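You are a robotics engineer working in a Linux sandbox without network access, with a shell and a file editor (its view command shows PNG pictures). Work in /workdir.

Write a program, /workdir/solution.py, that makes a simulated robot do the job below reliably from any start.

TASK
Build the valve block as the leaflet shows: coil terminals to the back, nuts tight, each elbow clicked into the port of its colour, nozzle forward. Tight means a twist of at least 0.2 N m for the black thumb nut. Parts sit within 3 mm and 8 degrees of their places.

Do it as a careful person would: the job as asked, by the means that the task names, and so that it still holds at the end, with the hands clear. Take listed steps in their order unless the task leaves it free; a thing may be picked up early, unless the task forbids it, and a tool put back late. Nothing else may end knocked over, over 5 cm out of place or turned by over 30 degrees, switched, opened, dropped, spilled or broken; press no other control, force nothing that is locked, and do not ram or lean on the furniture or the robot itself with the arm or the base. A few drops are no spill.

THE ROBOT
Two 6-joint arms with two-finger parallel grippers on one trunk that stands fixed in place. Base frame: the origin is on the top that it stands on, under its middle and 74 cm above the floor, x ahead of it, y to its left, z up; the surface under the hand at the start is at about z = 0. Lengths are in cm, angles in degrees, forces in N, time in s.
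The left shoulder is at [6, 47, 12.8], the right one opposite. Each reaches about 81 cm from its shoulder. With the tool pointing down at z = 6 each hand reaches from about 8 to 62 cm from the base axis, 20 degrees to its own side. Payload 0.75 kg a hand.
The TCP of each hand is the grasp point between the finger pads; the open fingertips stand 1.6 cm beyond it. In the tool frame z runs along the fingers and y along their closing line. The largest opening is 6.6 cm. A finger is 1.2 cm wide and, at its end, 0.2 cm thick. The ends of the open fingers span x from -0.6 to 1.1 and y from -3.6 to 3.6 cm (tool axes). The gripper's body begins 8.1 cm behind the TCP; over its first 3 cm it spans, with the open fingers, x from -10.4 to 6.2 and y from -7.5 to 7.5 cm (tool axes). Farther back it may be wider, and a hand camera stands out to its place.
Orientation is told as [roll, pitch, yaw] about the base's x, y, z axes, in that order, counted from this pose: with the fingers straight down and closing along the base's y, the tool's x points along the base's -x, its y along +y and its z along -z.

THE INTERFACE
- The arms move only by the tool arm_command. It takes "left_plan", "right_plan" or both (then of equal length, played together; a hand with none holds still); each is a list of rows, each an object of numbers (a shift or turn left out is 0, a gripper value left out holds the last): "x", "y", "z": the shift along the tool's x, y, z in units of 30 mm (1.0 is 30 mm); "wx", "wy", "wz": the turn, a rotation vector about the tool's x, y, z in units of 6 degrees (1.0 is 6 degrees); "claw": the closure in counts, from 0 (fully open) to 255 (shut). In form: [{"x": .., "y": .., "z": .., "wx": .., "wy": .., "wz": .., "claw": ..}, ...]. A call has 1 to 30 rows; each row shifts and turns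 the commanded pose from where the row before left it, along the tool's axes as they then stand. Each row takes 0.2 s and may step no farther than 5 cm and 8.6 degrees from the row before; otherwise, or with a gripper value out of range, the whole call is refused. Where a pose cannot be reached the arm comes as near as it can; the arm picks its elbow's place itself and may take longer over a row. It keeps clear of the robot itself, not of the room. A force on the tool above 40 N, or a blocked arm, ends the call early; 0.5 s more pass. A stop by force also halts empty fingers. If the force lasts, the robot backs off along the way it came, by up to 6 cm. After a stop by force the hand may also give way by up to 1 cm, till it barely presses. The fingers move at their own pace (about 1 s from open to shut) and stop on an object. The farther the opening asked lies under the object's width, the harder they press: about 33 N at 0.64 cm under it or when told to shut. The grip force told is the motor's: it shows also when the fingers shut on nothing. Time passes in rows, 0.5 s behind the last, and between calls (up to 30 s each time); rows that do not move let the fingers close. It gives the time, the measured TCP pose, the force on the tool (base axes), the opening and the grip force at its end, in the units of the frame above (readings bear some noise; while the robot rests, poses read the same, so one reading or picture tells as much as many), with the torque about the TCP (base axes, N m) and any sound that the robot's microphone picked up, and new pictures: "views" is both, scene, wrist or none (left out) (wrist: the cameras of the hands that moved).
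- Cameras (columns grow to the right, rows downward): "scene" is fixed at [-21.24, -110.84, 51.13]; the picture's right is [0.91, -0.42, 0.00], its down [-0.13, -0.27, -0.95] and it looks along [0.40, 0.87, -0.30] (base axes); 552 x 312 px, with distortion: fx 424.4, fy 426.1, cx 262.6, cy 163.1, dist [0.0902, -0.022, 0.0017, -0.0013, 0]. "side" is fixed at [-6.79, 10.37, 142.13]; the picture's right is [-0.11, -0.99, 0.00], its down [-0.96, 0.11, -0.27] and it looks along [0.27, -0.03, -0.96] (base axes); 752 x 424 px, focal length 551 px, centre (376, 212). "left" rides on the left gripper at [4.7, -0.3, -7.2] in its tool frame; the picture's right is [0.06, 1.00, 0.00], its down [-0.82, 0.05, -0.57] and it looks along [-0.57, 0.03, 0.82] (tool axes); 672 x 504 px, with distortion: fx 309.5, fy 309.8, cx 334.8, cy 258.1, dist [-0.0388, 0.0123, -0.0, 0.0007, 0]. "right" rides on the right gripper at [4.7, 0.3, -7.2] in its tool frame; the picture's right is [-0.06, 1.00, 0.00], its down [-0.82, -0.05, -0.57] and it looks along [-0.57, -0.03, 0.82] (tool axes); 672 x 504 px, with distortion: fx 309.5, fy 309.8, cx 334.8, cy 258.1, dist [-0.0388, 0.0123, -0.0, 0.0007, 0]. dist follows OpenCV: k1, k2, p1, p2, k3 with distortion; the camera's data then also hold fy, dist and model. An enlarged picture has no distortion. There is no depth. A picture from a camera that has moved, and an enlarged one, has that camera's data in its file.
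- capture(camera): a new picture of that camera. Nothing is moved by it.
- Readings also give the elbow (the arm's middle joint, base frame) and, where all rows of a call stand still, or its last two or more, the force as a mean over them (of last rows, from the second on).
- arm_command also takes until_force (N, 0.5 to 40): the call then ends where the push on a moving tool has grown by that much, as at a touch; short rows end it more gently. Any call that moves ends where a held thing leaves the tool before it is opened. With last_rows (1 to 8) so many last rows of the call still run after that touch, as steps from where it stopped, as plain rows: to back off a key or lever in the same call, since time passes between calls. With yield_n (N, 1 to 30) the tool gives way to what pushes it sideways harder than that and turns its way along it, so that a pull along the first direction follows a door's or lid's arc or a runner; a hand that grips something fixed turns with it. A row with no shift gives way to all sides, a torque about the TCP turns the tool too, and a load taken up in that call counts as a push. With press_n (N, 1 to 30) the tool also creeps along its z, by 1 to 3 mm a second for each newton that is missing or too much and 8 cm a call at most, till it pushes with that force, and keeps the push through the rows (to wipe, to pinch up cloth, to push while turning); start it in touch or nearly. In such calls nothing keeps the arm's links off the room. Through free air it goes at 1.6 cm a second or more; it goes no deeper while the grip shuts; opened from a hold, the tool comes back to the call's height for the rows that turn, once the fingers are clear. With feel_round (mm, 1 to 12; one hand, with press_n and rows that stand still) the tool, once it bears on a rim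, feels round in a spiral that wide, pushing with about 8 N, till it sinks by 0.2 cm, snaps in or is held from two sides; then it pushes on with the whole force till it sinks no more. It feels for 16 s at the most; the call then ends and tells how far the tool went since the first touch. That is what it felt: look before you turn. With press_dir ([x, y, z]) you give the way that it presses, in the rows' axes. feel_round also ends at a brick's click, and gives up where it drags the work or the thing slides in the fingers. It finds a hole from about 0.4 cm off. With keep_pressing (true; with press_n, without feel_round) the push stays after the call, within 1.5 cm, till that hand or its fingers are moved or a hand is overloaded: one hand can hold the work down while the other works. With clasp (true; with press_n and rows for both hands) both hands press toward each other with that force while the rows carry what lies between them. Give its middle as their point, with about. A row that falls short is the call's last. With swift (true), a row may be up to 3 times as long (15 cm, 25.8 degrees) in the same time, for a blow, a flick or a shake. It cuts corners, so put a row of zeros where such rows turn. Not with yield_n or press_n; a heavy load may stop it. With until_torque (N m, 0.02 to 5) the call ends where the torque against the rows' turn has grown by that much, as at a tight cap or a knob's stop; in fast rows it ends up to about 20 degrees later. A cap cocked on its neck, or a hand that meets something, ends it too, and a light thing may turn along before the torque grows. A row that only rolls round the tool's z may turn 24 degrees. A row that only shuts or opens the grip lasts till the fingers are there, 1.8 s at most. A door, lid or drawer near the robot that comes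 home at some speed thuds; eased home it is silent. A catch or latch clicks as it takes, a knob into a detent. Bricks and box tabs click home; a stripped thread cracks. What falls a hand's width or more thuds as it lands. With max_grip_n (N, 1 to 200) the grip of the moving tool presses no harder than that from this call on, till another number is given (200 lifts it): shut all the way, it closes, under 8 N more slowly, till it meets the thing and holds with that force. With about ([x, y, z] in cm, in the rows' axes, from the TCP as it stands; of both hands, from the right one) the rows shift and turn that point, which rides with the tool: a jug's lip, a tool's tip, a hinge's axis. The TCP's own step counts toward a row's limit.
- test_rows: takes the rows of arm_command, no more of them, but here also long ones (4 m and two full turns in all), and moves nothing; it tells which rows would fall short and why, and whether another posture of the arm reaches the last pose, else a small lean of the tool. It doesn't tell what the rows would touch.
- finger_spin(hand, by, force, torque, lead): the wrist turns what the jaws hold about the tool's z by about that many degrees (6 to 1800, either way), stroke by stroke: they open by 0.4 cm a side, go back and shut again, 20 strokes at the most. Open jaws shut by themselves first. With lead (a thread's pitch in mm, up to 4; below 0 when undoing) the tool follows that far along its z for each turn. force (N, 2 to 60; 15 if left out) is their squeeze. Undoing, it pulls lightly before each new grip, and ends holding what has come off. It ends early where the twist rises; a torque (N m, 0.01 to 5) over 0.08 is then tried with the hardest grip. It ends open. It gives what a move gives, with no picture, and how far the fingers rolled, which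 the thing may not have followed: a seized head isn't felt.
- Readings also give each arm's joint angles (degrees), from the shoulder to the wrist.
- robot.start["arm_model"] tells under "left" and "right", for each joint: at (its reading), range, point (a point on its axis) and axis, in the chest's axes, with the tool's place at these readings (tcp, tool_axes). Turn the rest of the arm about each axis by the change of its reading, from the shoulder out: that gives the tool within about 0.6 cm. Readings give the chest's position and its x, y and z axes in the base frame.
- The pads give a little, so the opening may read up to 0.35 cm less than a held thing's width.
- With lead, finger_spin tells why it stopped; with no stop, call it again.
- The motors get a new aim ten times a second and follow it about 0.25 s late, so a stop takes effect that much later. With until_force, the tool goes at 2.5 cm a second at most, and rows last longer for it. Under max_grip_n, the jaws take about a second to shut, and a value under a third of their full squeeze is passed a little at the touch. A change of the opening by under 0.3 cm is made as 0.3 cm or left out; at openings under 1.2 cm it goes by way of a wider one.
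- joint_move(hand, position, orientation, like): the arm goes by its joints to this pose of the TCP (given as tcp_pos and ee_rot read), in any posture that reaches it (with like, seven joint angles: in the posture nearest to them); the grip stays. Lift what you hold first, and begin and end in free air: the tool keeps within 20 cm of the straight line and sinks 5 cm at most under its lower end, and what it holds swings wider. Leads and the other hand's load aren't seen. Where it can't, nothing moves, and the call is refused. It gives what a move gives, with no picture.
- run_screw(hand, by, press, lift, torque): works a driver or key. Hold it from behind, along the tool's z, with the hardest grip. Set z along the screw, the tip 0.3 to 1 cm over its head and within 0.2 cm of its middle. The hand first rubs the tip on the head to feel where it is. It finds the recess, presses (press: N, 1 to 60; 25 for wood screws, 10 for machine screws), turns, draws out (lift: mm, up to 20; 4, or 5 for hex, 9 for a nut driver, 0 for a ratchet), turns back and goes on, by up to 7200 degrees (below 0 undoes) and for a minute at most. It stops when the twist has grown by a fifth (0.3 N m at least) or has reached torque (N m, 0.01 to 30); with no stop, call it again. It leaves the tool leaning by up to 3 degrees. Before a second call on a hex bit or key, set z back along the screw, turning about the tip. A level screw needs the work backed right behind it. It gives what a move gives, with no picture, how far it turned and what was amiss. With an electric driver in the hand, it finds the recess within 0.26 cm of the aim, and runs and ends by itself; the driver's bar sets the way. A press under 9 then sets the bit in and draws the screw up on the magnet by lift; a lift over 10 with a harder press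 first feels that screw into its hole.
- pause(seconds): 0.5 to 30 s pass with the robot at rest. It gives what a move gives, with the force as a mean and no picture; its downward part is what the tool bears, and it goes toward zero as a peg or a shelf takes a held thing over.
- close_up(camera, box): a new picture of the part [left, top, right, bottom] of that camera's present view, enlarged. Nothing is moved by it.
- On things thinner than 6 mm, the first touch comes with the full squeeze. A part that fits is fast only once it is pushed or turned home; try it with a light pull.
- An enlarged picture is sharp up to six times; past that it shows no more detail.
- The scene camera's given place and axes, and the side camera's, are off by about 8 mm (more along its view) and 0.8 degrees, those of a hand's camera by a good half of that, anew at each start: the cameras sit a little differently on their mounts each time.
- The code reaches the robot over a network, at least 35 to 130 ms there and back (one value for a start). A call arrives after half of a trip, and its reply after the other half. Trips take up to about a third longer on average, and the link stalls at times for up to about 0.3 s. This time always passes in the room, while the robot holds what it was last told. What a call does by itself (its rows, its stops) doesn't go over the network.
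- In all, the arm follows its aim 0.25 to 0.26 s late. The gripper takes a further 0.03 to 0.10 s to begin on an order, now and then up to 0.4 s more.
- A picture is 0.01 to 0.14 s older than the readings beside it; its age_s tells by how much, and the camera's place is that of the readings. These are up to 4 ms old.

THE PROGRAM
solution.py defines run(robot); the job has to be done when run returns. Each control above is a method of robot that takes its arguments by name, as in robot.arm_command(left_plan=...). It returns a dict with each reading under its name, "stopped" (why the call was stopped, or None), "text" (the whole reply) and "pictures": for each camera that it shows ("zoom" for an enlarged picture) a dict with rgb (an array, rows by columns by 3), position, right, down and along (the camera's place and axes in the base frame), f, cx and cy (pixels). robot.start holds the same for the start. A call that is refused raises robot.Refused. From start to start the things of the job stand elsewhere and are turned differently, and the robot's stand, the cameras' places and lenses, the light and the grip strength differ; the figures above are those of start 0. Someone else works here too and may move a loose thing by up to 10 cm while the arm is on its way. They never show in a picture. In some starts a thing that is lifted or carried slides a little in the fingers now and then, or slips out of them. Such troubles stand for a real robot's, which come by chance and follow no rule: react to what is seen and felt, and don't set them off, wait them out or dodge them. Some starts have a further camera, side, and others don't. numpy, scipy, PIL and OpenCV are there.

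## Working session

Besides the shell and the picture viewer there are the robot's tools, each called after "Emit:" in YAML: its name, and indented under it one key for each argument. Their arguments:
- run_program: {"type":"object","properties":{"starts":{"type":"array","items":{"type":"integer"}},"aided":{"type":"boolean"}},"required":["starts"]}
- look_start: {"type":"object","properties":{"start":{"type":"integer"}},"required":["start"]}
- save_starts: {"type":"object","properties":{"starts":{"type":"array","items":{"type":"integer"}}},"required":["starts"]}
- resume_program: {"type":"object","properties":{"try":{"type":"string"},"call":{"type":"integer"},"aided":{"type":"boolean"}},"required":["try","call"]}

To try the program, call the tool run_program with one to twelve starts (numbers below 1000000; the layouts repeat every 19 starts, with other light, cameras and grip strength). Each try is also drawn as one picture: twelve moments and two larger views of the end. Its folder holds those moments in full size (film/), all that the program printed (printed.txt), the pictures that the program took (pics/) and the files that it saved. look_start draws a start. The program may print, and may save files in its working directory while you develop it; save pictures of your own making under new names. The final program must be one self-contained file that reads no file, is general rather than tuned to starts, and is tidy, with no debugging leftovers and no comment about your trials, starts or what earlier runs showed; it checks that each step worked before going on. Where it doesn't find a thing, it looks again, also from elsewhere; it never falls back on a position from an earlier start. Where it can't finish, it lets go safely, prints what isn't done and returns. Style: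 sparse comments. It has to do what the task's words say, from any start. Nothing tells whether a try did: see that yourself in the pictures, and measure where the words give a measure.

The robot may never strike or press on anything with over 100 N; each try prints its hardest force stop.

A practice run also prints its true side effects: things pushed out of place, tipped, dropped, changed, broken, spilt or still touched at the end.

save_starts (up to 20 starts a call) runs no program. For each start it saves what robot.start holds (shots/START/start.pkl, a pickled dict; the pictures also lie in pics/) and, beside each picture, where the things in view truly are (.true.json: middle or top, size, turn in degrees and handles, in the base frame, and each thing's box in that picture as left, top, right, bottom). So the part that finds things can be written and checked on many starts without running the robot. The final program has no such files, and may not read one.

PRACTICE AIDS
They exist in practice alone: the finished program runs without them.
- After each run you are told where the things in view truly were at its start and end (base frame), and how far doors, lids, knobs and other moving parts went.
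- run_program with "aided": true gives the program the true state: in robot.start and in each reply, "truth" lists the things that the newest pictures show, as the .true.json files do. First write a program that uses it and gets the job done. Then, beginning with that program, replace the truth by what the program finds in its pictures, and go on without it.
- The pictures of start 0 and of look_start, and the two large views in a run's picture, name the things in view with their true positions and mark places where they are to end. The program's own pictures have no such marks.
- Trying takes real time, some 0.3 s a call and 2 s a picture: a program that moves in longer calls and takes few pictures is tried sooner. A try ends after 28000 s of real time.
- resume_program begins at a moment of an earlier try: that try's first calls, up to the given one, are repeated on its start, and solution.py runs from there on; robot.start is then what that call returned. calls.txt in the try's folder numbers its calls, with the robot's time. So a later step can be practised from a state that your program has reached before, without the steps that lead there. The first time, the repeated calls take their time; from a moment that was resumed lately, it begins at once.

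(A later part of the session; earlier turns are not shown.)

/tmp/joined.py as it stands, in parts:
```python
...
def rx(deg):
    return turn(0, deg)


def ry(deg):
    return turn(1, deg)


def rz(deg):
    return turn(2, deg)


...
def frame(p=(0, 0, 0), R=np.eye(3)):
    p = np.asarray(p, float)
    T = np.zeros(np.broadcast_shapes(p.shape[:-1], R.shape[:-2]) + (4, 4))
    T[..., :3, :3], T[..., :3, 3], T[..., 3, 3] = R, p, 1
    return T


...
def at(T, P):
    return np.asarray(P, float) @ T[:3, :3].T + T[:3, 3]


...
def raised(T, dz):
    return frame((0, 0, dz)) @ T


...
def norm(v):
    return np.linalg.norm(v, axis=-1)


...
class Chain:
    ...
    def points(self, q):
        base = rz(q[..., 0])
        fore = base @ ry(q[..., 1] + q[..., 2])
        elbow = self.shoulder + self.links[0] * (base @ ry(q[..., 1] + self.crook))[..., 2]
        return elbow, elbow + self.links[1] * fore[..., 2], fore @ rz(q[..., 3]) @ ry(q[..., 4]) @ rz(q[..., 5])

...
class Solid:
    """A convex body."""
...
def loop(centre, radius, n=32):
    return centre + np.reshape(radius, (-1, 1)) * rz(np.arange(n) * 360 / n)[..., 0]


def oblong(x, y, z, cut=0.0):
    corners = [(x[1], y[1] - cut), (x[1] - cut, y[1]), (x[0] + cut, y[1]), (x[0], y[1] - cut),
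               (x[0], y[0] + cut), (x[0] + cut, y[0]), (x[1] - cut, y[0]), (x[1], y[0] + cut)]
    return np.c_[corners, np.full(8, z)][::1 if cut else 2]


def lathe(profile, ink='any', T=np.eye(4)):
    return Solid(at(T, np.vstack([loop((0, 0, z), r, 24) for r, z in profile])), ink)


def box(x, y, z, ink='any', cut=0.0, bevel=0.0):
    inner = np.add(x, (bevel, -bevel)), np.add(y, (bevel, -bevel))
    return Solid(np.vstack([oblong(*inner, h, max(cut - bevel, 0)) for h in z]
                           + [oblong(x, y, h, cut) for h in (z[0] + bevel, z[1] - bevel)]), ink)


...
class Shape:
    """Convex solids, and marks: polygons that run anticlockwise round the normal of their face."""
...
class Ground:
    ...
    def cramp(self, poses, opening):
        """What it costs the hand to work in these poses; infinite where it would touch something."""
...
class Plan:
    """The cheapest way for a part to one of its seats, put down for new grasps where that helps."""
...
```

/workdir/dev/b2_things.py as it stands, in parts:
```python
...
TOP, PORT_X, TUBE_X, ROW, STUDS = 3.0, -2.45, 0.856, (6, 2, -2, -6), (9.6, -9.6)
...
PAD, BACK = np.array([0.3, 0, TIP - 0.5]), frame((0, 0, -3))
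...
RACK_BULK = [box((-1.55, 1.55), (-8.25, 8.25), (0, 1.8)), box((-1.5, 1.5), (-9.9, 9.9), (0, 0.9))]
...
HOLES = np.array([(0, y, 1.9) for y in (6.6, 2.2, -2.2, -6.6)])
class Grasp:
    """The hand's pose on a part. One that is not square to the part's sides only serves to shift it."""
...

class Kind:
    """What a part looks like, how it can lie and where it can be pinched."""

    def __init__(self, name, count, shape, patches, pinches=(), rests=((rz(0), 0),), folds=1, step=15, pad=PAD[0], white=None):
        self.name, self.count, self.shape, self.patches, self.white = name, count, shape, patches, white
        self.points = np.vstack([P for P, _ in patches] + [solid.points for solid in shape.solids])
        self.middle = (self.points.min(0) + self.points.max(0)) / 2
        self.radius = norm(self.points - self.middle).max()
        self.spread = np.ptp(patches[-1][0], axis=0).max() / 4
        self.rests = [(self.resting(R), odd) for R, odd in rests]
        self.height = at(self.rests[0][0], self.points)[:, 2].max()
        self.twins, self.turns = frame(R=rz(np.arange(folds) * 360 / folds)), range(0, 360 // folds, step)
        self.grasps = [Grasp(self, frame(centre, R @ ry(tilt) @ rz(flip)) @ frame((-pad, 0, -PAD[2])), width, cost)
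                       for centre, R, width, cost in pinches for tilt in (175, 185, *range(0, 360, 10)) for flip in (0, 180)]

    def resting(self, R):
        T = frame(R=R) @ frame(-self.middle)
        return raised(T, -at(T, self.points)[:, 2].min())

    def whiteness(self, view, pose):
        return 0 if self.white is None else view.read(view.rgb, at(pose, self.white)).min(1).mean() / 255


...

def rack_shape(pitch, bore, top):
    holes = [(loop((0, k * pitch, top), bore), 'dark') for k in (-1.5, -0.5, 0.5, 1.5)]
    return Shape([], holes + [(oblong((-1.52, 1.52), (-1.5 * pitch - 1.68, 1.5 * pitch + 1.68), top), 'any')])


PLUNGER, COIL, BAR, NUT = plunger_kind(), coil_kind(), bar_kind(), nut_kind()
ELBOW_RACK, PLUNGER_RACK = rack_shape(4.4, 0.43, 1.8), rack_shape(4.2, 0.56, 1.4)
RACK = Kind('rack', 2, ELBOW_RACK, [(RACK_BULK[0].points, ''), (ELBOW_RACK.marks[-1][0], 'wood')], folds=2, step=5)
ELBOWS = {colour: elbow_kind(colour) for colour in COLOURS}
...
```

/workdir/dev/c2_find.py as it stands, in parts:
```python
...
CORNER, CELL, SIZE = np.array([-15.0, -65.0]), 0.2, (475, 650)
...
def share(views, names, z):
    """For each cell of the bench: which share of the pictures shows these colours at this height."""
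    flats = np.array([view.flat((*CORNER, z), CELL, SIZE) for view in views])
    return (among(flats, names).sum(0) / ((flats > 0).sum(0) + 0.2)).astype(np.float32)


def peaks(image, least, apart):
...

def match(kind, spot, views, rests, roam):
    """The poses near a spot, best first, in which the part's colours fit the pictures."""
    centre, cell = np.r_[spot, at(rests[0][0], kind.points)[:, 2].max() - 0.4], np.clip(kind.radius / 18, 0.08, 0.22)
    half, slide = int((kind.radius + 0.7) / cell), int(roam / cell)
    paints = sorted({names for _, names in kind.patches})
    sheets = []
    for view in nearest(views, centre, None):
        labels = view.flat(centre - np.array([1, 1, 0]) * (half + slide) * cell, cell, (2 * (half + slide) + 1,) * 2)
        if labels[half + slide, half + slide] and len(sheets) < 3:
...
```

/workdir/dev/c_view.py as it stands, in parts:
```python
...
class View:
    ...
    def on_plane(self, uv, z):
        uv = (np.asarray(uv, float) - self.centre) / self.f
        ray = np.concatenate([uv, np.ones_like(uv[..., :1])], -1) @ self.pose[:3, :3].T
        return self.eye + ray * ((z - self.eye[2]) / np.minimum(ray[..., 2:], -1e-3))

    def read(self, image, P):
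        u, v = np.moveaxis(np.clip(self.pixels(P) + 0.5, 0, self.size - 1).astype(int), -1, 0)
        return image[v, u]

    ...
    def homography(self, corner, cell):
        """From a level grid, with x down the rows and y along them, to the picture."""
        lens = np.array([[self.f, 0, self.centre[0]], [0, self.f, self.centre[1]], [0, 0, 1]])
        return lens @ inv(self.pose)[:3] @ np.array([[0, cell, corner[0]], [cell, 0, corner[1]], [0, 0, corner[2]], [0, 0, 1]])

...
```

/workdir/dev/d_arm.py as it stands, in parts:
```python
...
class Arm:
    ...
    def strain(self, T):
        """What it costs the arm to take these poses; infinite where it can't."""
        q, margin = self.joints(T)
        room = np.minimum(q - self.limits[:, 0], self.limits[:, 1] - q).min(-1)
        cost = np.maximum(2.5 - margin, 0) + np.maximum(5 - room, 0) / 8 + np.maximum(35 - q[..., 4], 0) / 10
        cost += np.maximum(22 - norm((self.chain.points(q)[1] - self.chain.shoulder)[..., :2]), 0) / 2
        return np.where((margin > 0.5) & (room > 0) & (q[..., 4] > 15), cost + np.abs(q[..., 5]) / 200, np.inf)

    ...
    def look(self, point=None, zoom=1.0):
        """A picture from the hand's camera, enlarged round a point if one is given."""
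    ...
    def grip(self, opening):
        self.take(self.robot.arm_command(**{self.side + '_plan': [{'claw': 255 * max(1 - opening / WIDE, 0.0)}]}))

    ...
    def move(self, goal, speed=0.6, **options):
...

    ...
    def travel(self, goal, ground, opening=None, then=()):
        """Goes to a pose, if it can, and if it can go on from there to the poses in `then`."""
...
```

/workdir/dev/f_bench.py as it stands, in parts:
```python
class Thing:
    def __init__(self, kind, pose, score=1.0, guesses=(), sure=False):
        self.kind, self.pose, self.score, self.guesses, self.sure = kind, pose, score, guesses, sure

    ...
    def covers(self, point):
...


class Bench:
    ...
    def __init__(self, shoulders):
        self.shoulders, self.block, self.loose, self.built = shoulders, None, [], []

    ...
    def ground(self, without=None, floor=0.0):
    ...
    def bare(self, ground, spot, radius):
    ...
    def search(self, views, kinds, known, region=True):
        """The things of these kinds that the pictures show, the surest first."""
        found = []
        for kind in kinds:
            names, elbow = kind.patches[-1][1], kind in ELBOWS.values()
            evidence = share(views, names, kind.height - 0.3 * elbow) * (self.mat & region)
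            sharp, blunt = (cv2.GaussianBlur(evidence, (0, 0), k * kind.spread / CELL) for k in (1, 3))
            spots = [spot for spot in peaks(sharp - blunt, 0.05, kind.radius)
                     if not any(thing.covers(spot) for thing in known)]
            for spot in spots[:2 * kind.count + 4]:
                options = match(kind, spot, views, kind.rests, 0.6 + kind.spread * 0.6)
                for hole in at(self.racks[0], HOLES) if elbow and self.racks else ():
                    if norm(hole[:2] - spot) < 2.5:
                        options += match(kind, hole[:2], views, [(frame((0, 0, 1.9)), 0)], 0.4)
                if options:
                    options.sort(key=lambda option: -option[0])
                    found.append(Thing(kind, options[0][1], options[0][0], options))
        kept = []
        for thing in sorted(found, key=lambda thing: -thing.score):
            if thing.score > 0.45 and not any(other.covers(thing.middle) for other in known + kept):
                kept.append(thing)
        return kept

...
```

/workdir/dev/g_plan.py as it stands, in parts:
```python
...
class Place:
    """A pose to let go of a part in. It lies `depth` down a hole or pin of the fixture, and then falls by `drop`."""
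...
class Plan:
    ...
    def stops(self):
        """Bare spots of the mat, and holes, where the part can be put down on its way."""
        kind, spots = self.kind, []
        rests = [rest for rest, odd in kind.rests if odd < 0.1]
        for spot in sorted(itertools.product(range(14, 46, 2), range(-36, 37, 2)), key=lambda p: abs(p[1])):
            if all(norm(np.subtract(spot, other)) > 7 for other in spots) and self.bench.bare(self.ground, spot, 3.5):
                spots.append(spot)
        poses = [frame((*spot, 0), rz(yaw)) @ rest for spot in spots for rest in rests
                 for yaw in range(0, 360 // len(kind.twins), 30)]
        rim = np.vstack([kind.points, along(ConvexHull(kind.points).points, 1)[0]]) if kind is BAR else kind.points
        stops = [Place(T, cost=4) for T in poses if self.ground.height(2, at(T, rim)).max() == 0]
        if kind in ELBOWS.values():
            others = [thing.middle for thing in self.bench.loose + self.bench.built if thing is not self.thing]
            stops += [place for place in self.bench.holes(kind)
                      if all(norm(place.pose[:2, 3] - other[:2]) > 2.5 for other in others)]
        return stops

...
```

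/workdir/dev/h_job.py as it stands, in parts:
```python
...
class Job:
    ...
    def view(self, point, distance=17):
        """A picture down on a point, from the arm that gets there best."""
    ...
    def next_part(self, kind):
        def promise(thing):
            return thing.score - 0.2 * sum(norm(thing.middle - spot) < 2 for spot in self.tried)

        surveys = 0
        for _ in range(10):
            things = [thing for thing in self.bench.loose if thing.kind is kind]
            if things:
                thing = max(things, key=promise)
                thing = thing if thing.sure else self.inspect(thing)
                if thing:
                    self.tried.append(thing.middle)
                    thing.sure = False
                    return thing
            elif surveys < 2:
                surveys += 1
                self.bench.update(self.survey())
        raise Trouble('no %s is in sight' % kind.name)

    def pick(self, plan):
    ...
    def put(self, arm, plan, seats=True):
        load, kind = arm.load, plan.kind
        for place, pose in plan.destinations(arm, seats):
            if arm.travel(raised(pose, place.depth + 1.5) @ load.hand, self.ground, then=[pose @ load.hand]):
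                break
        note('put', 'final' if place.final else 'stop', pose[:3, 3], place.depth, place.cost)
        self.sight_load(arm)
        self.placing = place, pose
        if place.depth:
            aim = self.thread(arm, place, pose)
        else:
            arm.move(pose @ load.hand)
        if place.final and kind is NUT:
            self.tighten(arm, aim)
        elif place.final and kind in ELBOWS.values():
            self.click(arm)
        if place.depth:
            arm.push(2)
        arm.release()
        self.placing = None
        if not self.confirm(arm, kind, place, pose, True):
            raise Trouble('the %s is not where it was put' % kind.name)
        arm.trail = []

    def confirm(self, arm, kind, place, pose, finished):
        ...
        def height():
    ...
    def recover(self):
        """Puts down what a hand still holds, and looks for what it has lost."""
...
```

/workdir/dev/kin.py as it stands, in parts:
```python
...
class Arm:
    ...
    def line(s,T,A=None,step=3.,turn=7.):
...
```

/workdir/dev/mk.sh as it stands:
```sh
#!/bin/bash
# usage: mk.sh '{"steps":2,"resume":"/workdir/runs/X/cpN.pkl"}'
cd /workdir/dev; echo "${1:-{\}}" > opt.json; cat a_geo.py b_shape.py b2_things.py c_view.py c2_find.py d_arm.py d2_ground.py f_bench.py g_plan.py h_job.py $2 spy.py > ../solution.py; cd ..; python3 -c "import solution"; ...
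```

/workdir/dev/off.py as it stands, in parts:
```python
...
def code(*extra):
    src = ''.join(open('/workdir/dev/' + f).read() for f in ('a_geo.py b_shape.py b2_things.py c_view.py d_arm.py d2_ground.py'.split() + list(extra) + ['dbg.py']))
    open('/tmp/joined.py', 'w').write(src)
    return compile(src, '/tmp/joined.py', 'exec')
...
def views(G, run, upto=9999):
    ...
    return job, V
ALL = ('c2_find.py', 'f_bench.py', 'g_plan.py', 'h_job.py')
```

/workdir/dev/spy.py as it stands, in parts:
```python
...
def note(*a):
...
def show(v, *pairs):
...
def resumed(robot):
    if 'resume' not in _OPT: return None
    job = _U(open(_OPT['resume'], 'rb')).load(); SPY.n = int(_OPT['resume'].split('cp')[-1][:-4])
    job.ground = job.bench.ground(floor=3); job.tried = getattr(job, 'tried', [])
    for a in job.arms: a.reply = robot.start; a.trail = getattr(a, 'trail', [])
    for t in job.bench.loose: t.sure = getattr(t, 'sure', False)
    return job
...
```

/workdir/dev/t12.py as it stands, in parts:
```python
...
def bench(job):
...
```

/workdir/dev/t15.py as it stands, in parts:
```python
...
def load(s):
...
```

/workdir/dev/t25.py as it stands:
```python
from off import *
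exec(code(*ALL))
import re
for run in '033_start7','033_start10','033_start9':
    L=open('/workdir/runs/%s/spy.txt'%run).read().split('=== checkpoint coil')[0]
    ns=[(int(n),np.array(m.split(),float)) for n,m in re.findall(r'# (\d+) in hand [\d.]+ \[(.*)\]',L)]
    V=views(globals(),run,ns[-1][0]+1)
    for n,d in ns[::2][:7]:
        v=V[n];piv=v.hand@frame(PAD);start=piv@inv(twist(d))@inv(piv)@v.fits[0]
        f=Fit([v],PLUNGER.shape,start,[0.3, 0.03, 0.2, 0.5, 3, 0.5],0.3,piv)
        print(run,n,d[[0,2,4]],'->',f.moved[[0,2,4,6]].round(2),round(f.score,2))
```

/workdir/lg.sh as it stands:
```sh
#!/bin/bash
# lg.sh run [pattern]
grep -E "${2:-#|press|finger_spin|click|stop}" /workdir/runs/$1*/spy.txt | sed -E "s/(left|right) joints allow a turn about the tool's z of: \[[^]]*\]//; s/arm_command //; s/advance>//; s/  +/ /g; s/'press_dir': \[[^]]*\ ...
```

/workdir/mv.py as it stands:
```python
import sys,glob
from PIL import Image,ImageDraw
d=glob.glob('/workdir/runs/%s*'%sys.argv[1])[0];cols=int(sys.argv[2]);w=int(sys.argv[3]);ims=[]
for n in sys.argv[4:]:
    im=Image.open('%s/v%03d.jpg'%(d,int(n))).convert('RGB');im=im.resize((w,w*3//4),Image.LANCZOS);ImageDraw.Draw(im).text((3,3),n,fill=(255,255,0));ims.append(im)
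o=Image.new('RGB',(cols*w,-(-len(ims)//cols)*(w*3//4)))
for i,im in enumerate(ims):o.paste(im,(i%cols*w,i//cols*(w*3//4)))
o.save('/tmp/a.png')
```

Emit:
resume_program:
  try: "033_start7"
  call: 82

```text
start 7: the program ran to its end; ended at 219 s after 87 calls; force stops 0; side effects: none; picture: runs/034_start7/film.png
truly, at the start (base frame, cm): valve plunger middle [43.6, 8.8, 1.4], turned -122.0 degrees; valve coil middle [42.9, -1.4, 1.4], turned -153.0 degrees; valve plunger middle [21.8, 25.5, 1.4], turned -55.0 degrees; valve coil middle [28.3, 20.1, 1.4], turned -168.0 degrees; valve plunger middle [22.5, 12.9, 1.4], turned -66.0 degrees; valve coil middle [12.6, 8.8, 1.4], turned -46.0 degrees; valve plunger middle [23.1, 7.6, 1.4], turned -22.0 degrees; valve coil middle [18.9, 34.1, 1.4], turned 19.0 degrees; clamp bar middle [19.0, -3.3, 0.5], turned -93.0 degrees; red hose elbow middle [10.9, -29.0, 0.8], turned -144.0 degrees; yellow hose elbow middle [28.8, -36.7, 0.8], turned 16.0 degrees; green hose elbow middle [43.8, -35.9, 0.8], turned 144.0 degrees; blue hose elbow middle [25.2, -19.0, 0.8], turned -113.0 degrees; black thumb nut middle [32.7, -17.8, 0.8], turned -169.0 degrees; black thumb nut middle [24.1, -5.4, 0.8], turned 104.0 degrees; air manifold middle [31.4, 0.0, 4.6], turned -90.0 degrees
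truly, at the end (base frame, cm): valve plunger middle [43.6, 8.8, 1.4], turned -122.0 degrees; valve coil middle [42.4, -0.9, 1.4], turned -152.0 degrees; valve plunger middle [29.8, 29.9, 1.4], turned -25.0 degrees; valve coil middle [28.3, 20.1, 1.4], turned -168.0 degrees; valve plunger middle [22.5, 13.0, 1.4], turned -76.0 degrees; valve coil middle [12.6, 8.8, 1.4], turned -46.0 degrees; valve plunger middle [24.1, 35.6, 1.4], turned 13.0 degrees; valve coil middle [18.9, 34.1, 1.4], turned 19.0 degrees; clamp bar middle [19.0, -3.3, 0.5], turned -93.0 degrees; red hose elbow middle [10.9, -29.0, 0.8], turned -144.0 degrees; yellow hose elbow middle [28.8, -36.7, 0.8], turned 16.0 degrees; green hose elbow middle [43.8, -35.9, 0.8], turned 144.0 degrees; blue hose elbow middle [25.2, -19.0, 0.8], turned -113.0 degrees; black thumb nut middle [32.7, -17.8, 0.8], turned -169.0 degrees; black thumb nut middle [24.1, -5.4, 0.8], turned 104.0 degrees; air manifold middle [31.4, 0.0, 4.6], turned -90.0 degrees
NOT DONE the coil slipped out of the fingers
```

```bash
cd /workdir; ./lg.sh 034 '#' 130 | grep -vE "inspect|hover"; tail -8 runs/034*/spy.txt | cut -c1-260; n=$(grep DROP runs/034*/spy.txt | awk '{print $2+1}'); python3 mv.py 034 3 440 $n
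```

```text
 # 90 pick left cost 0.24 tilt 0.26 width 1.02 2.82 True
 # 96 gripped [-0.06 -0.02 0. -0.06 -0.06 0.07] 0.85 1.02 [0.7 0.4 2.1]
 # 98 in hand 0.62 [ 0.22 -0. -0.09 0.22 -2.97 -0.01 -0.04]
 # 105 DROP plunger 0 2 (30, 30)
 # 112 pick left cost 0.27 tilt 0.41 width 1.02 2.82 True
 # 118 gripped [-0.13 0.07 0.02 -0.17 0.17 -0.21] 0.85 1.02 [ 0.2 -1. 2.2]
 # 120 in hand 0.62 [ 0.25 0. -0.07 0.26 -2.98 -0.02 -0.03]
 # 127 DROP plunger 0 5 (24, 36)
 # 134 pick left cost 0.24 tilt 0.28 width 1.02 2.82 True
 # 141 gripped [ 0. -0.07 0.05 0.11 0.16 0.13] 0.85 1.02 [-0.5 3.3 1.6]
 # 143 in hand 0.65 [ 0.22 -0.02 -0.04 0.3 -3.22 -0.03 -0.03]
 # 149 DROP plunger 50 1.5 (22, 28)
 # 160 pick left cost 4.28 tilt 20.02 width 2.8 4.6 True
 # 168 gripped [-0.05 0.07 -0.02 0.15 -0.63 -0.35] 2.75 2.8 [-1.7 3.2 2.7]
163 210.7 pick>settle>play>play arm_command {'left_plan': 2} [42.24, -0.92, 5.22] [0.5, -23.0, -66.3] [1.1, -0.9, 1.4] 4.55 
164 211.7 pick>settle>play>play arm_command {'left_plan': 2} [42.33, -0.84, 5.22] [0.7, -22.9, -66.1] [3.4, -3.2, -1.2] 4.55 
165 212.7 pick>settle>play>play arm_command {'left_plan': 2} [42.18, -0.76, 5.16] [0.3, -22.4, -65.7] [-0.4, -0.1, -2.0] 4.55 
166 214.3 pick>move>follow>follow>play>play arm_command {'left_plan': 5} [42.72, -1.32, 4.15] [1.3, -22.8, -65.5] [-4.8, 6.2, 1.6] 4.55 
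167 215.3 pick>settle>play>play arm_command {'left_plan': 2} [42.64, -1.46, 3.9] [1.1, -23.3, -65.4] [1.7, -2.5, 1.0] 4.55 
168 216.5 pick>grip arm_command {'left_plan': 1} [42.59, -1.43, 3.87] [1.0, -23.1, -65.4] [-1.7, 3.2, 2.7] 2.75 
   # 168 gripped [-0.05  0.07 -0.02  0.15 -0.63 -0.35] 2.75 2.8 [-1.7  3.2  2.7]
169 218.6 pick>move>follow>follow>play>play arm_command {'left_plan': 4} [42.52, -1.4, 6.19] [0.8, -22.7, -65.2] [3.0, -3.5, 0.6] 0.0 stopped in row 4 (left hand): the held thing left the tool; the commanded pose is now the measured one
```

View /tmp/a.png

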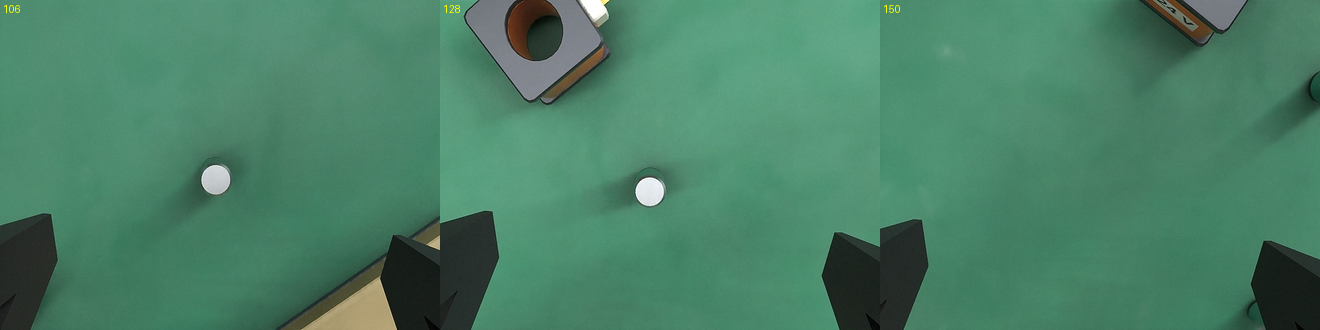

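```bash
cd /workdir; sed -n '/# 143 in hand/,/# 149/p' runs/034*/spy.txt | cut -c1-200; for f in $(grep -l "held thing left" runs/0[1-3]*/spy.txt); do echo $f; grep -B14 "held thing left" $f | grep -E "# [0-9]+ (pick|gripped|in hand)|left the tool" | cut -c1-200; done; echo; grep -h -A12 "checkpoint coil" runs/03[0-3]*/spy.txt >/dev/null; for f in runs/033*/spy.txt; do sed -n '/checkpoint coil/,/checkpoint bar/p' $f | grep -E "# [0-9]+ (pick|gripped)" | awk '/pick/{t=$8} /gripped/{print "tilt",t,$0}' | cut -c1-110; done
```

```text
   # 143 in hand 0.65 [ 0.22 -0.02 -0.04  0.3  -3.22 -0.03 -0.03]
144 None travel>route test_rows {'left_plan': 9} left hand would fall short: row 9 (row 9: the arm would meet the robot's body; short by 6.1 cm and 1.0 degrees; no clear posture reaches the last pose 
145 181.0 grip arm_command {'left_plan': 1} [22.29, 12.08, 6.12] [-0.4, -0.8, -65.9] [-0.3, -1.0, -1.6] 2.56 
146 182.4 move>follow>follow>play>play arm_command {'left_plan': 4} [22.34, 12.04, 9.0] [-0.5, -0.4, -65.9] [-0.1, 0.2, -4.0] 2.56 
147 None view>travel>route test_rows {'left_plan': 9} every row is in reach
148 184.8 view>travel>follow>follow>play>play arm_command {'left_plan': 8} [22.63, 26.51, 9.87] [-1.8, 12.5, -43.1] [1.5, -3.7, -0.9] 6.55 
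149 None view>look>look capture {'camera': 'left'} 
   # 149 DROP plunger 50 1.5 (22, 28)
runs/023_start1/spy.txt
   # 160 pick left cost 4.56 tilt 0.22
   # 166 gripped [ 0.1   0.07  0.05  0.   -0.19 -0.01] 3.22 3.3
   # 168 in hand 0.62 [ 0.08  0.    0.01  0.17  0.12 -0.05]
169 272.4 advance>put>travel>follow>play arm_command {'left_plan': 30} [14.14, 31.37, 13.86] [0.7, 1.7, -35.8] [-0.3, -0.9, -0.2] 0.0 left joints allow a turn about the tool's z of: [200.0, -140.0] | 
runs/029_start1/spy.txt
432 745.8 advance>put>run_down>roll arm_command {'left_plan': 27, 'until_torque': 0.1, 'max_grip_n': 10} [32.21, 9.94, 10.51] [-3.6, -1.3, -158.9] [0.5, -1.6, 1.3] 0.0 left joints allow a turn about t
runs/032_start1/spy.txt
462 783.0 advance>put>tighten>roll arm_command {'left_plan': 29, 'until_torque': 0.1, 'max_grip_n': 10} [32.01, 9.8, 9.69] [0.6, 1.3, -29.9] [0.4, -1.7, 0.1] 0.0 stopped in row 14 (left hand): the hel
runs/033_start0/spy.txt
   # 201 pick left cost 1.59 tilt 9.83 width 2.8 4.6
   # 205 gripped [-0.04 -0.11  0.01  0.37 -0.05  0.2 ] 2.75 2.8 [-0.3 -0.2  3.3]
206 294.0 advance>pick>move>follow>follow>play>play arm_command {'left_plan': 4} [38.48, 38.37, 6.19] [0.8, -8.6, 75.3] [-1.0, 0.0, -2.2] 0.0 stopped in row 4 (left hand): the held thing left the tool
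runs/034_start7/spy.txt
   # 160 pick left cost 4.28 tilt 20.02 width 2.8 4.6 True
   # 168 gripped [-0.05  0.07 -0.02  0.15 -0.63 -0.35] 2.75 2.8 [-1.7  3.2  2.7]
169 218.6 pick>move>follow>follow>play>play arm_command {'left_plan': 4} [42.52, -1.4, 6.19] [0.8, -22.7, -65.2] [3.0, -3.5, 0.6] 0.0 stopped in row 4 (left hand): the held thing left the tool; the co

tilt 30.01    # 177 gripped [-0.13 -0.04 -0.08  0.04  0.06  0.12] 2.75 2.8 [-1.5  2.   1.7]
tilt 9.83    # 205 gripped [-0.04 -0.11  0.01  0.37 -0.05  0.2 ] 2.75 2.8 [-0.3 -0.2  3.3]
tilt 0.07    # 223 gripped [-0.04 -0.13 -0.04  0.87 -0.5   0.  ] 2.73 2.8 [-5.1  2.   0.1]
tilt 9.86    # 256 gripped [-0.04  0.06  0.04 -0.06  0.07  0.03] 2.73 2.8 [-0.9  0.5 -0.1]
tilt 0.18    # 292 gripped [-0.03  0.02 -0.01  0.07 -0.16  0.07] 2.73 2.8 [-3.2  1.3  0.2]
tilt 19.98    # 318 gripped [ 0.17 -0.    0.18  0.87  0.4  -0.09] 2.73 2.8 [ 0.4 -0.1  2.2]
tilt 0.17    # 276 gripped [ 0.13 -0.06  0.    0.48 -0.14  0.17] 2.75 2.8 [0.3 0.  4.2]
tilt 0.02    # 304 gripped [-0.02 -0.09 -0.14 -0.04  0.13 -0.06] 2.75 2.8 [-1.9  2.9  0.5]
tilt 30.13    # 333 gripped [ 0.08  0.08  0.02 -0.16 -0.02  0.18] 2.75 2.8 [ 1.6 -1.3  4.8]
tilt 9.91    # 363 gripped [-0.15  0.07  0.08 -0.07 -0.06  0.04] 3.23 3.3 [1.  1.1 3.9]
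tilt 0.17    # 349 gripped [-0.06  0.05 -0.09 -0.01 -0.32 -0.03] 2.74 2.8 [-0.7 -1.1  4.3]
tilt 20.0    # 386 gripped [ 0.19 -0.01 -0.03 -0.14  0.55  0.14] 2.74 2.8 [-2.5  3.3  1.4]
tilt 19.97    # 413 gripped [ 0.06  0.16  0.08 -0.39 -0.36  0.14] 2.74 2.8 [ 2.3 -0.5  8.1]
tilt 20.02    # 443 gripped [ 0.   -0.01  0.08  0.06 -0.43  0.65] 2.75 2.8 [ 0.2 -0.1  5.8]
```

```bash
cd /workdir/dev; cat > x4.py <<'E'


def _build(self):
    spots = []
    g = self.bench.ground()
    for spot in sorted(itertools.product(range(22, 46, 2), range(-30, 31, 2)), key=lambda p: -p[1]):
        if all(norm(np.subtract(spot, o)) > 7 for o in spots) and self.bench.bare(g, spot, 3.5): spots.append(spot)
    for kind, tilt, h in (PLUNGER, 50, 1.5), (PLUNGER, 35, 4), (PLUNGER, 10, 7), (COIL, 0, 7), (COIL, 55, 2), (COIL, 15, 7), (NUT, 0, 7), (NUT, 55, 5):
      for _ in range(2):
       try:
        thing = self.next_part(kind); plan = Plan(self.arms, self.bench, thing); arm = self.pick(plan)
        spot = min(spots, key=lambda p: norm(np.subtract(p, arm.chain.shoulder[:2] + (25, -arm.sign * 30)))); spots.remove(spot)
        c = [frame((*spot, h), rz(a) @ ry(tilt) @ rz(y)) @ arm.load.hand for y in range(0, 360, 30) for a in range(0, 360, 45)]
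        cost = arm.strain(np.array(c)) + self.bench.ground().cramp(np.array(c), 3)
        for i in np.argsort(cost)[:8]:
            if arm.travel(c[i], self.ground): break
        arm.grip(arm.load.width + 1.5); arm.load = None; arm.move(arm.pose @ BACK)
        p = np.r_[spot, 0.5]
        v = self.view(p, 17); show(v); note('DROP', kind.name, tilt, h, spot)
        show(v.arm.look(p, 2.5))
        self.ground = self.bench.ground(floor=4)
        break
       except Trouble as t:
        note('TROUBLE', t); self.plan = plan; self.placing = None; self.recover()
Job.build = _build
E
./mk.sh '{"resume":"/workdir/runs/033_start7/cp82.pkl"}' x4.py
```

```text
(no output)
```

Emit:
resume_program:
  try: "033_start7"
  call: 82

```text
start 7: the program ran to its end; ended at 393 s after 210 calls; force stops 0; side effects: none; picture: runs/035_start7/film.png
truly, at the start (base frame, cm): valve plunger middle [43.6, 8.8, 1.4], turned -122.0 degrees; valve coil middle [42.9, -1.4, 1.4], turned -153.0 degrees; valve plunger middle [21.8, 25.5, 1.4], turned -55.0 degrees; valve coil middle [28.3, 20.1, 1.4], turned -168.0 degrees; valve plunger middle [22.5, 12.9, 1.4], turned -66.0 degrees; valve coil middle [12.6, 8.8, 1.4], turned -46.0 degrees; valve plunger middle [23.1, 7.6, 1.4], turned -22.0 degrees; valve coil middle [18.9, 34.1, 1.4], turned 19.0 degrees; clamp bar middle [19.0, -3.3, 0.5], turned -93.0 degrees; red hose elbow middle [10.9, -29.0, 0.8], turned -144.0 degrees; yellow hose elbow middle [28.8, -36.7, 0.8], turned 16.0 degrees; green hose elbow middle [43.8, -35.9, 0.8], turned 144.0 degrees; blue hose elbow middle [25.2, -19.0, 0.8], turned -113.0 degrees; black thumb nut middle [32.7, -17.8, 0.8], turned -169.0 degrees; black thumb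 nut middle [24.1, -5.4, 0.8], turned 104.0 degrees; air manifold middle [31.4, 0.0, 4.6], turned -90.0 degrees
truly, at the end (base frame, cm): valve plunger middle [45.2, 7.0, 0.5], turned -139.0 degrees; valve coil middle [43.4, 13.8, 1.4], turned 33.0 degrees; valve plunger middle [33.4, 22.9, 0.5], turned 129.0 degrees; valve coil middle [40.5, 22.5, 1.7], turned -91.0 degrees; valve plunger middle [23.5, 13.3, 0.5], turned -110.0 degrees; valve coil middle [14.2, 15.6, 1.4], turned -58.0 degrees; valve plunger middle [37.9, 15.6, 1.4], turned -43.0 degrees; valve coil middle [18.9, 34.1, 1.4], turned 19.0 degrees; clamp bar middle [19.0, -3.3, 0.5], turned -93.0 degrees; red hose elbow middle [10.9, -29.0, 0.8], turned -144.0 degrees; yellow hose elbow middle [28.8, -36.7, 0.8], turned 16.0 degrees; green hose elbow middle [43.8, -35.9, 0.8], turned 144.0 degrees; blue hose elbow middle [24.8, -19.2, 0.8], turned -95.0 degrees; black thumb nut middle [19.8, -20.5, 0.8], turned 12.0 degrees; black thumb nut middle [29.8, -19.9, 0.8], turned 161.0 degrees; air manifold middle [31.4, 0.0, 4.6], turned -90.0 degrees
188 TROUBLE the coil is not where it was
```

```bash
cd /workdir; grep -E "DROP|left the" runs/035*/spy.txt | cut -c1-150; n=$(grep DROP runs/035*/spy.txt | awk '{print $2+1}'); python3 mv.py 035 4 400 $n
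```

```text
   # 106 DROP plunger 50 1.5 (32, 22)
   # 128 DROP plunger 35 4 (38, 16)
   # 152 DROP plunger 10 7 (22, 14)
   # 180 DROP coil 0 7 (22, 22)
   # 225 DROP coil 55 2 (42, 22)
   # 245 DROP coil 15 7 (42, 10)
   # 271 DROP nut 0 7 (30, -20)
   # 291 DROP nut 55 5 (22, -20)
```

View /tmp/a.png

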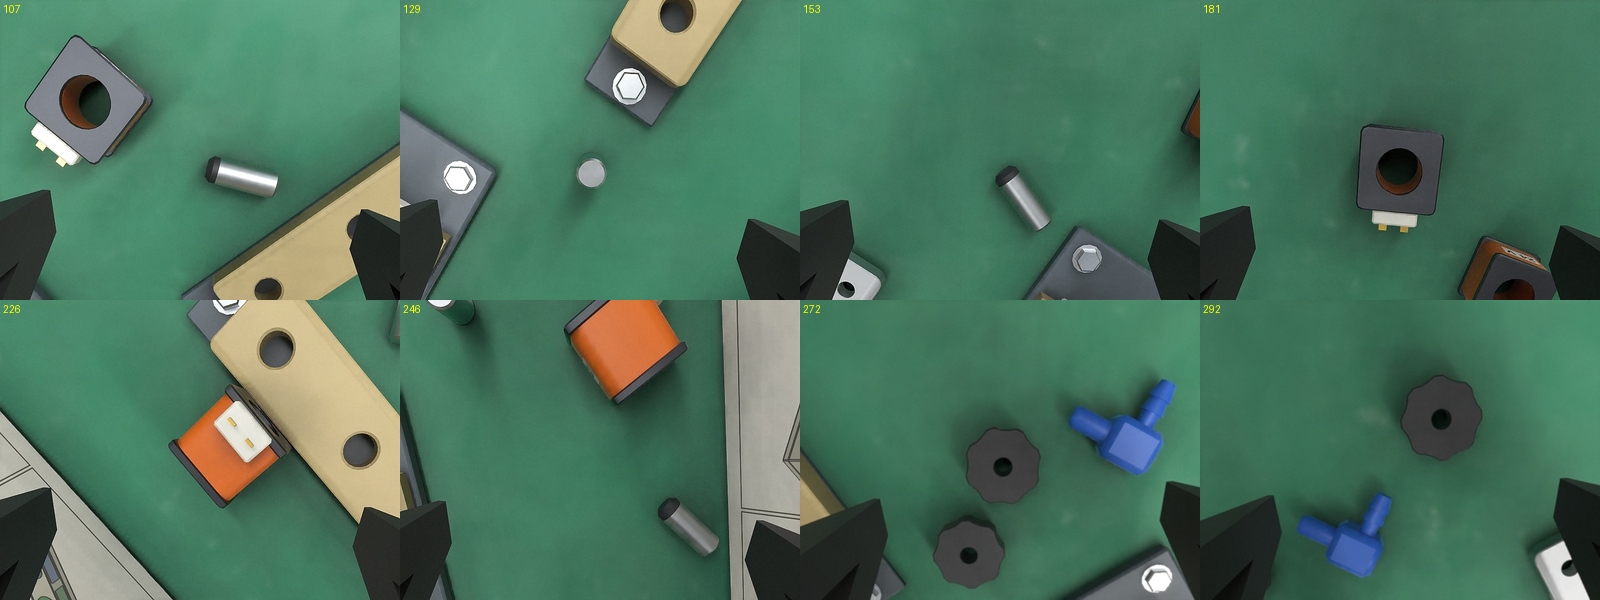

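```bash
cd /workdir/dev; cat > t26.py <<'E'
from off import *
exec(code(*ALL))
V=views(globals(),'035');ims=[]
for n,uv in (107,(405,297)),(153,(375,333)),(246,(483,383)):
    v=V[n];p=v.on_plane(uv,.51);r=2
    im=cv2.warpPerspective(v.raw,v.homography((p[0]-r,p[1]-r,.51),r/200),(400,400),flags=cv2.WARP_INVERSE_MAP|2)
    c=np.log(im.astype(float)+6);m=np.uint8(c[...,0]-c[...,1]>-.3);m=cv2.morphologyEx(m,cv2.MORPH_OPEN,np.ones((7,7)))
    k,l,st,ce=cv2.connectedComponentsWithStats(m);P=np.argwhere(l==l[200,200])[:,::-1].astype(np.float32)
    (cx,cy),(w,h),a=cv2.minAreaRect(P);a+=90*(h>w)
    M=cv2.getRotationMatrix2D((cx,cy),a,1);M[:,2]+=(200-cx,100-cy);im=cv2.warpAffine(im,M,(400,200));print(max(w,h)/100,min(w,h)/100)
    im=cv2.resize(im,None,fx=1.25,fy=1.25,interpolation=2)
    for x in range(-15,16): cv2.line(im,(int(250+x*12.5),0),(int(250+x*12.5),20 if x%5==0 else 10),(255,255,0))
    for x in range(-7,8): cv2.line(im,(0,int(125+x*12.5)),(20 if x%5==0 else 10,int(125+x*12.5)),(255,255,0))
    ims.append(im)
cv2.imwrite('/tmp/a.png',np.hstack(ims)[...,::-1])
E
python3 t26.py
```

```text
2.8006292724609376 0.9817459869384766
2.8210888671875 0.9526087188720703
2.879358215332031 0.9780630493164062
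```

View /tmp/a.png

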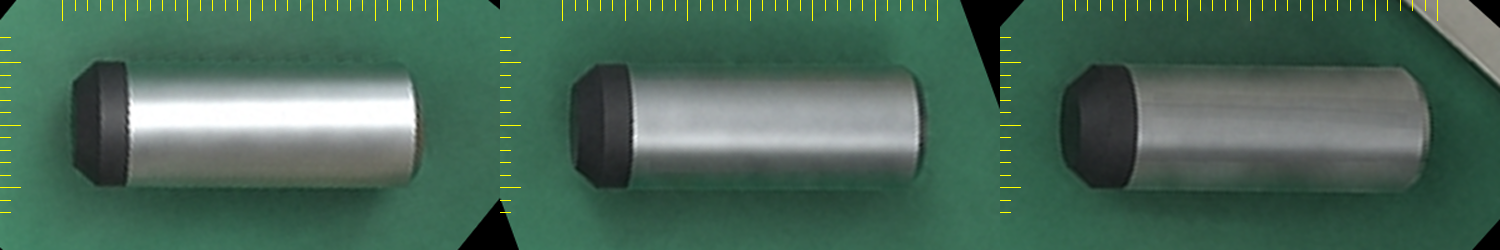

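```bash
cd /workdir/dev; python3 - <<'E'
def sub(f,a,b,n=1):
    s=open(f).read(); assert s.count(a)>=1,(f,a); open(f,'w').write(s.replace(a,b) if n==0 else s.replace(a,b,n))
s=open('b2_things.py').read(); i=s.index('class Kind:'); j=s.index('def rack_shape')
s=s[:i]+'''class Look:
    """How a part shows in colour when it lies in one of some rests; the last patch is the one to search for."""

    def __init__(self, patches, rests=((rz(0), 0),), turns=range(0, 360, 15), below=0.0):
        self.patches, self.turns = patches, turns
        self.points = np.vstack([P for P, _ in patches])
        middle = (self.points.min(0) + self.points.max(0)) / 2
        self.radius, self.spread = norm(self.points - middle).max(), np.ptp(patches[-1][0], axis=0).max() / 4
        poses = [frame(R=R) @ frame(-middle) for R, _ in rests]
        self.rests = [(raised(T, -at(T, self.points)[:, 2].min()), odd) for T, (_, odd) in zip(poses, rests)]
        self.height = at(self.rests[0][0], self.points)[:, 2].max() - below


class Kind:
    """A part's shape, its usual and its fallen look, and where it can be pinched."""

    def __init__(self, name, count, shape, looks, pinches=(), folds=1, white=None):
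        self.name, self.count, self.shape, self.looks, self.white = name, count, shape, looks, white
        self.points, self.radius = looks[0].points, looks[0].radius
        self.middle = (self.points.min(0) + self.points.max(0)) / 2
        self.twins = frame(R=rz(np.arange(folds) * 360 / folds))
        self.grasps = [Grasp(self, frame(centre, R @ ry(tilt) @ rz(flip)) @ frame(-pad), width, cost)
                       for centre, R, pad, width, cost in pinches
                       for tilt in (175, 185, *range(0, 360, 10)) for flip in (0, 180)]

    def whiteness(self, view, pose):
        return 0 if self.white is None else view.read(view.rgb, at(pose, self.white)).min(1).mean() / 255


def plunger_kind():
    body = lathe([(0.5, 0.45), (0.5, 2.68), (0.435, 2.75)])
    tip, top = lathe([(0.34, 0), (0.5, 0.2), (0.5, 0.45)], 'dark'), loop((0, 0, 2.75), 0.435)
    upright = Look([(np.vstack([tip.points, body.points]), ''), (top, 'grey light')], turns=[0])
    lying = Look([(tip.points, 'dark'), (body.points, ''), (body.points * (0.6, 0.6, 1), 'grey light')], [(ry(90), 0.1)], below=0.1)
    return Kind('plunger', 4, Shape([body, tip], [(top, 'grey')], 0.05), [upright, lying],
                [((0, 0, 2.15), rz(0), PAD, 1, 0), ((0, 0, 2.15), rz(0), PAD + (0, 0, 0.3), 1, 2)], folds=24)


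def coil_kind():
    flanges = [box((-1.4, 1.4), (-1.4, 1.4), z, 'dark', 0.14, 0.05) for z in ((0, 0.2), (2.6, 2.8))]
    body = box((-1.28, 1.28), (-1.28, 1.28), (0.2, 2.6), 'orange', 0.22)
    terminal = box((1.3, 1.9), (-0.8, 0.8), (1.7, 2.7), 'light')
    marks = [(P * (1, s, s) + (0, 0, 1.4), ink) for s in (1, -1)
             for P, ink in ((loop((0, 0, 1.4), 0.795), 'dark'), (oblong((-1.35, 1.35), (-1.35, 1.35), 1.4, 0.1), 'light'))]
    patches = [(body.points, 'orange red wood dark grey'), (terminal.points, 'light wood yellow')]
    patches += [(flange.points, 'dark grey orange red') for flange in flanges]
    sides = [(flange.points, 'dark grey') for flange in flanges] + [patches[1], (body.points, 'orange red')]
    lying = Look(sides, [(R, 0.1) for R in (rx(90), rx(-90), ry(-90), ry(73.6))], below=0.3)
    return Kind('coil', 4, Shape(flanges + [body, terminal], marks), [Look(patches), lying],
                [((0, 0, 2.3), rz(0), PAD, 2.8, 0), ((0.25, 0, 2.2), rz(90), PAD, 3.3, 4)],
                white=oblong((1.55, 1.75), (-0.5, 0.5), 2.7, 0.05))


def bar_kind():
    body = box((-1.1, 1.1), (-10.8, 10.8), (0, 0.9), 'any', 0.25, 0.04)
    top = oblong((-1.06, 1.06), (-10.76, 10.76), 0.9, 0.25)
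    marks = [(loop((0, y, 0.9), 0.355 if y in STUDS else 0.5), 'dark') for y in STUDS + ROW]
    look = Look([(body.points, ''), (top, 'light grey dark')], turns=range(0, 180, 3))
    return Kind('bar', 1, Shape([body], marks + [(top, 'grey')], 0.15), [look],
                [((0, y, 0.65), rz(90), PAD, 2.2, abs(y) / 3) for y in (0, 3, -3, 6, -6)], folds=2)


def nut_kind():
    rim = loop((0, 0, 1.5), 1.385 - 0.13 * np.abs(np.sin(np.arange(96) * np.pi / 12)) ** 1.4, 96)
    knob, hub = Solid(np.vstack([rim, rim - (0, 0, 1.03)]), 'dark'), loop((0, 0, 0), 0.7)
    look = Look([(np.vstack([knob.points, hub]), ''), (rim, 'dark grey')], turns=(0, 15, 30))
    return Kind('nut', 2, Shape([knob], [(rim, 'grey'), (loop((0, 0, 1.5), 0.355), 'dark')], 0.08), [look],
                [((0, 0, 1.1), rz(22.5), PAD * (0, 0, 1), 2.6, 0)], folds=8)


def elbow_kind(colour):
    nozzle = frame((0, 0, 1.1), ry(-90))
    solids = [box((-0.8, 0.8), (-0.8, 0.8), (0, 1.9), colour, 0.25, 0.25), lathe([(0.29, -1.4), (0.4, -1.25), (0.4, 0.1)], colour)]
    solids += [lathe(profile, colour, nozzle) for profile in (
        [(0.32, 0.7), (0.32, 1.4)], [(0.41, 1.3), (0.32, 1.8)], [(0.41, 1.8), (0.275, 2.4)])]
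    look = Look([(solid.points, colour) for solid in solids[::-1]],
                [(rx(90), 0), (rx(-90), 0), (ry(90), 0.08), (rx(180), 0.12)], below=0.3)
    return Kind(colour + ' elbow', 1, Shape(solids, step=0.08), [look], [
        ((0, 0, 1), rz(0), PAD, 1.6, 0), ((-0.8, 0, 1.1), rz(90), PAD, 3.2, 0.5), ((0, 0, 0.25), rx(90), PAD, 3.3, 1)])


'''+s[j:]
s=s.replace("RACK = Kind('rack', 2, ELBOW_RACK, [(RACK_BULK[0].points, ''), (ELBOW_RACK.marks[-1][0], 'wood')], folds=2, step=5)",
 "RACK = Kind('rack', 2, ELBOW_RACK, [Look([(RACK_BULK[0].points, ''), (ELBOW_RACK.marks[-1][0], 'wood')], turns=range(0, 180, 5))])")
open('b2_things.py','w').write(s)
s=open('c2_find.py').read(); i=s.index('def match(')
s=s[:i]+s[i:].replace('kind','look'); open('c2_find.py','w').write(s)
s=open('f_bench.py').read(); i=s.index('        for kind in kinds:\n            names'); j=s.index('        kept = []')
s=s[:i]+'''        for kind, look in [(kind, look) for kind in kinds for look in kind.looks[:1 + self.tumbled]]:
            evidence = share(views, look.patches[-1][1], look.height) * (self.mat & region)
            sharp, blunt = (cv2.GaussianBlur(evidence, (0, 0), k * look.spread / CELL) for k in (1, 3))
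            spots = [spot for spot in peaks(sharp - blunt, 0.05, look.radius)
                     if not any(thing.covers(spot) for thing in known)]
            for spot in spots[:2 * kind.count + 4]:
                options = match(look, spot, views, look.rests, 0.6 + look.spread * 0.6)
                for hole in at(self.racks[0], HOLES) if kind in ELBOWS.values() and self.racks else ():
                    if norm(hole[:2] - spot) < 2.5:
                        options += match(look, hole[:2], views, [(frame((0, 0, hole[2])), 0)], 0.4)
                if options:
                    options.sort(key=lambda option: -option[0])
                    found.append(Thing(kind, options[0][1], options[0][0], options))
'''+s[j:]
s=s.replace('''            if thing.score > 0.45 and not any(other.covers(thing.middle) for other in known + kept):
                kept.append(thing)
''','''            rivals = [other for other in known + kept if other.covers(thing.middle)]
            if not rivals and thing.score > 0.45:
                kept.append(thing)
            elif rivals and rivals[0].kind is thing.kind:
                rivals[0].guesses = sorted(rivals[0].guesses + thing.guesses, key=lambda guess: -guess[0])
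''')
s=s.replace("self.shoulders, self.block, self.loose, self.built = shoulders, None, [], []","self.shoulders, self.block, self.loose, self.built, self.tumbled = shoulders, None, [], [], False")
s=s.replace("guesses=(), sure=False):\n        self.kind, self.pose, self.score, self.guesses, self.sure = kind, pose, score, guesses, sure","guesses=(), sure=False):\n        self.kind, self.pose, self.score, self.guesses, self.sure = kind, pose, score, list(guesses), sure")
open('f_bench.py','w').write(s)
sub('g_plan.py',"rests = [rest for rest, odd in kind.rests if odd < 0.1]","rests = [(rest, odd) for look in kind.looks[:1 + self.bench.tumbled] for rest, odd in look.rests[:3]]")
sub('g_plan.py',"""        poses = [frame((*spot, 0), rz(yaw)) @ rest for spot in spots for rest in rests
                 for yaw in range(0, 360 // len(kind.twins), 30)]
""","""        stops = [Place(frame((*spot, 0), rz(yaw)) @ rest, cost=4 + 40 * odd) for spot in spots for rest, odd in rests
                 for yaw in range(0, 360 // len(kind.twins) if rest[2, 2] > 0.9 else 360, 30)]
""")
sub('g_plan.py',"stops = [Place(T, cost=4) for T in poses if self.ground.height(2, at(T, rim)).max() == 0]","stops = [stop for stop in stops if self.ground.height(2, at(stop.pose, rim)).max() == 0]")
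sub('h_job.py',"""                surveys += 1
""","""                surveys, self.bench.tumbled = surveys + 1, True
""")
sub('h_job.py',"""                arm.trail = []
                if self.placing""","""                arm.trail, self.bench.tumbled = [], True
                if self.placing""")
sub('spy.py',"    for t in job.bench.loose:","    job.bench.tumbled = getattr(job.bench, 'tumbled', False)\n    for t in job.bench.loose:")
E
sed -i 's/\[::2\]\[:7\]/[:14]/' t25.py; python3 t25.py | awk '{printf "%s %s | ", $2, substr($0,index($0,"->")+3)} NR%3==0{print ""}'
```

```text
99 [ 0.17 -0.01  0.76 -0.01] 0.86 | 102 [-0.01  0.05  3.85  0.02] 0.83 | 121 [ 0.14 -0.15 -3.57 -0.05] 0.79 | 
124 [-0.06  0.11  2.78  0.04] 0.85 | 143 [ 0.2  -0.09 -3.03 -0.04] 0.81 | 146 [-0.02  0.09  4.7   0.03] 0.85 | 
162 [-0.11 -0.12  0.03 -0.02] 0.92 | 165 [ 0.    0.01 -1.51  0.  ] 0.8 | 192 [ 0.32 -0.11 -3.14 -0.04] 0.76 | 
195 [-0.02  0.13  5.06  0.03] 0.86 | 213 [ 0.27 -0.23 -0.97 -0.07] 0.75 | 217 [-0.   -0.03 -0.56 -0.01] 0.88 | 
233 [ 0.08 -0.06  0.5  -0.01] 0.86 | 236 [ 0.04 -0.    1.03 -0.  ] 0.78 | 97 [ 0.13 -0.08 -0.38 -0.04] 0.74 | 
100 [ 0.02  0.    0.62 -0.  ] 0.81 | 117 [-0.   -0.12 -2.68 -0.03] 0.8 | 120 [-0.07  0.11  2.69  0.03] 0.86 | 
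136 [-0.07 -0.03  0.65 -0.  ] 0.85 | 139 [ 0.01  0.01 -1.02  0.  ] 0.73 | 165 [ 0.01 -0.05  0.64 -0.01] 0.85 | 
168 [ 0.09 -0.01  4.12 -0.01] 0.71 | 198 [ 0.11 -0.12 -1.73 -0.05] 0.72 | 202 [-0.04  0.03  2.04  0.03] 0.78 | 
218 [ 0.01 -0.06  0.16 -0.01] 0.92 | 221 [ 0.01 -0.   -1.3  -0.  ] 0.81 | 252 [-0.08 -0.05 -0.01 -0.01] 0.86 | 
255 [ 0.02  0.01 -1.08  0.  ] 0.72 | 114 [ 0.   -0.03  0.47 -0.01] 0.94 | 117 [ 0.01  0.   -1.02 -0.  ] 0.69 | 
163 [-0.28 -0.15  0.06 -0.06] 0.53 | 166 [-0.   -0.02 -0.21 -0.01] 0.53 | 182 [ 0.1  -0.02  0.27 -0.01] 0.85 | 
185 [0.   0.05 2.63 0.01] 0.7 | 213 [ 0.02  0.32 -0.09  0.13] 0.84 | 216 [-0.04 -0.03  5.63 -0.01] 0.33 | 
```

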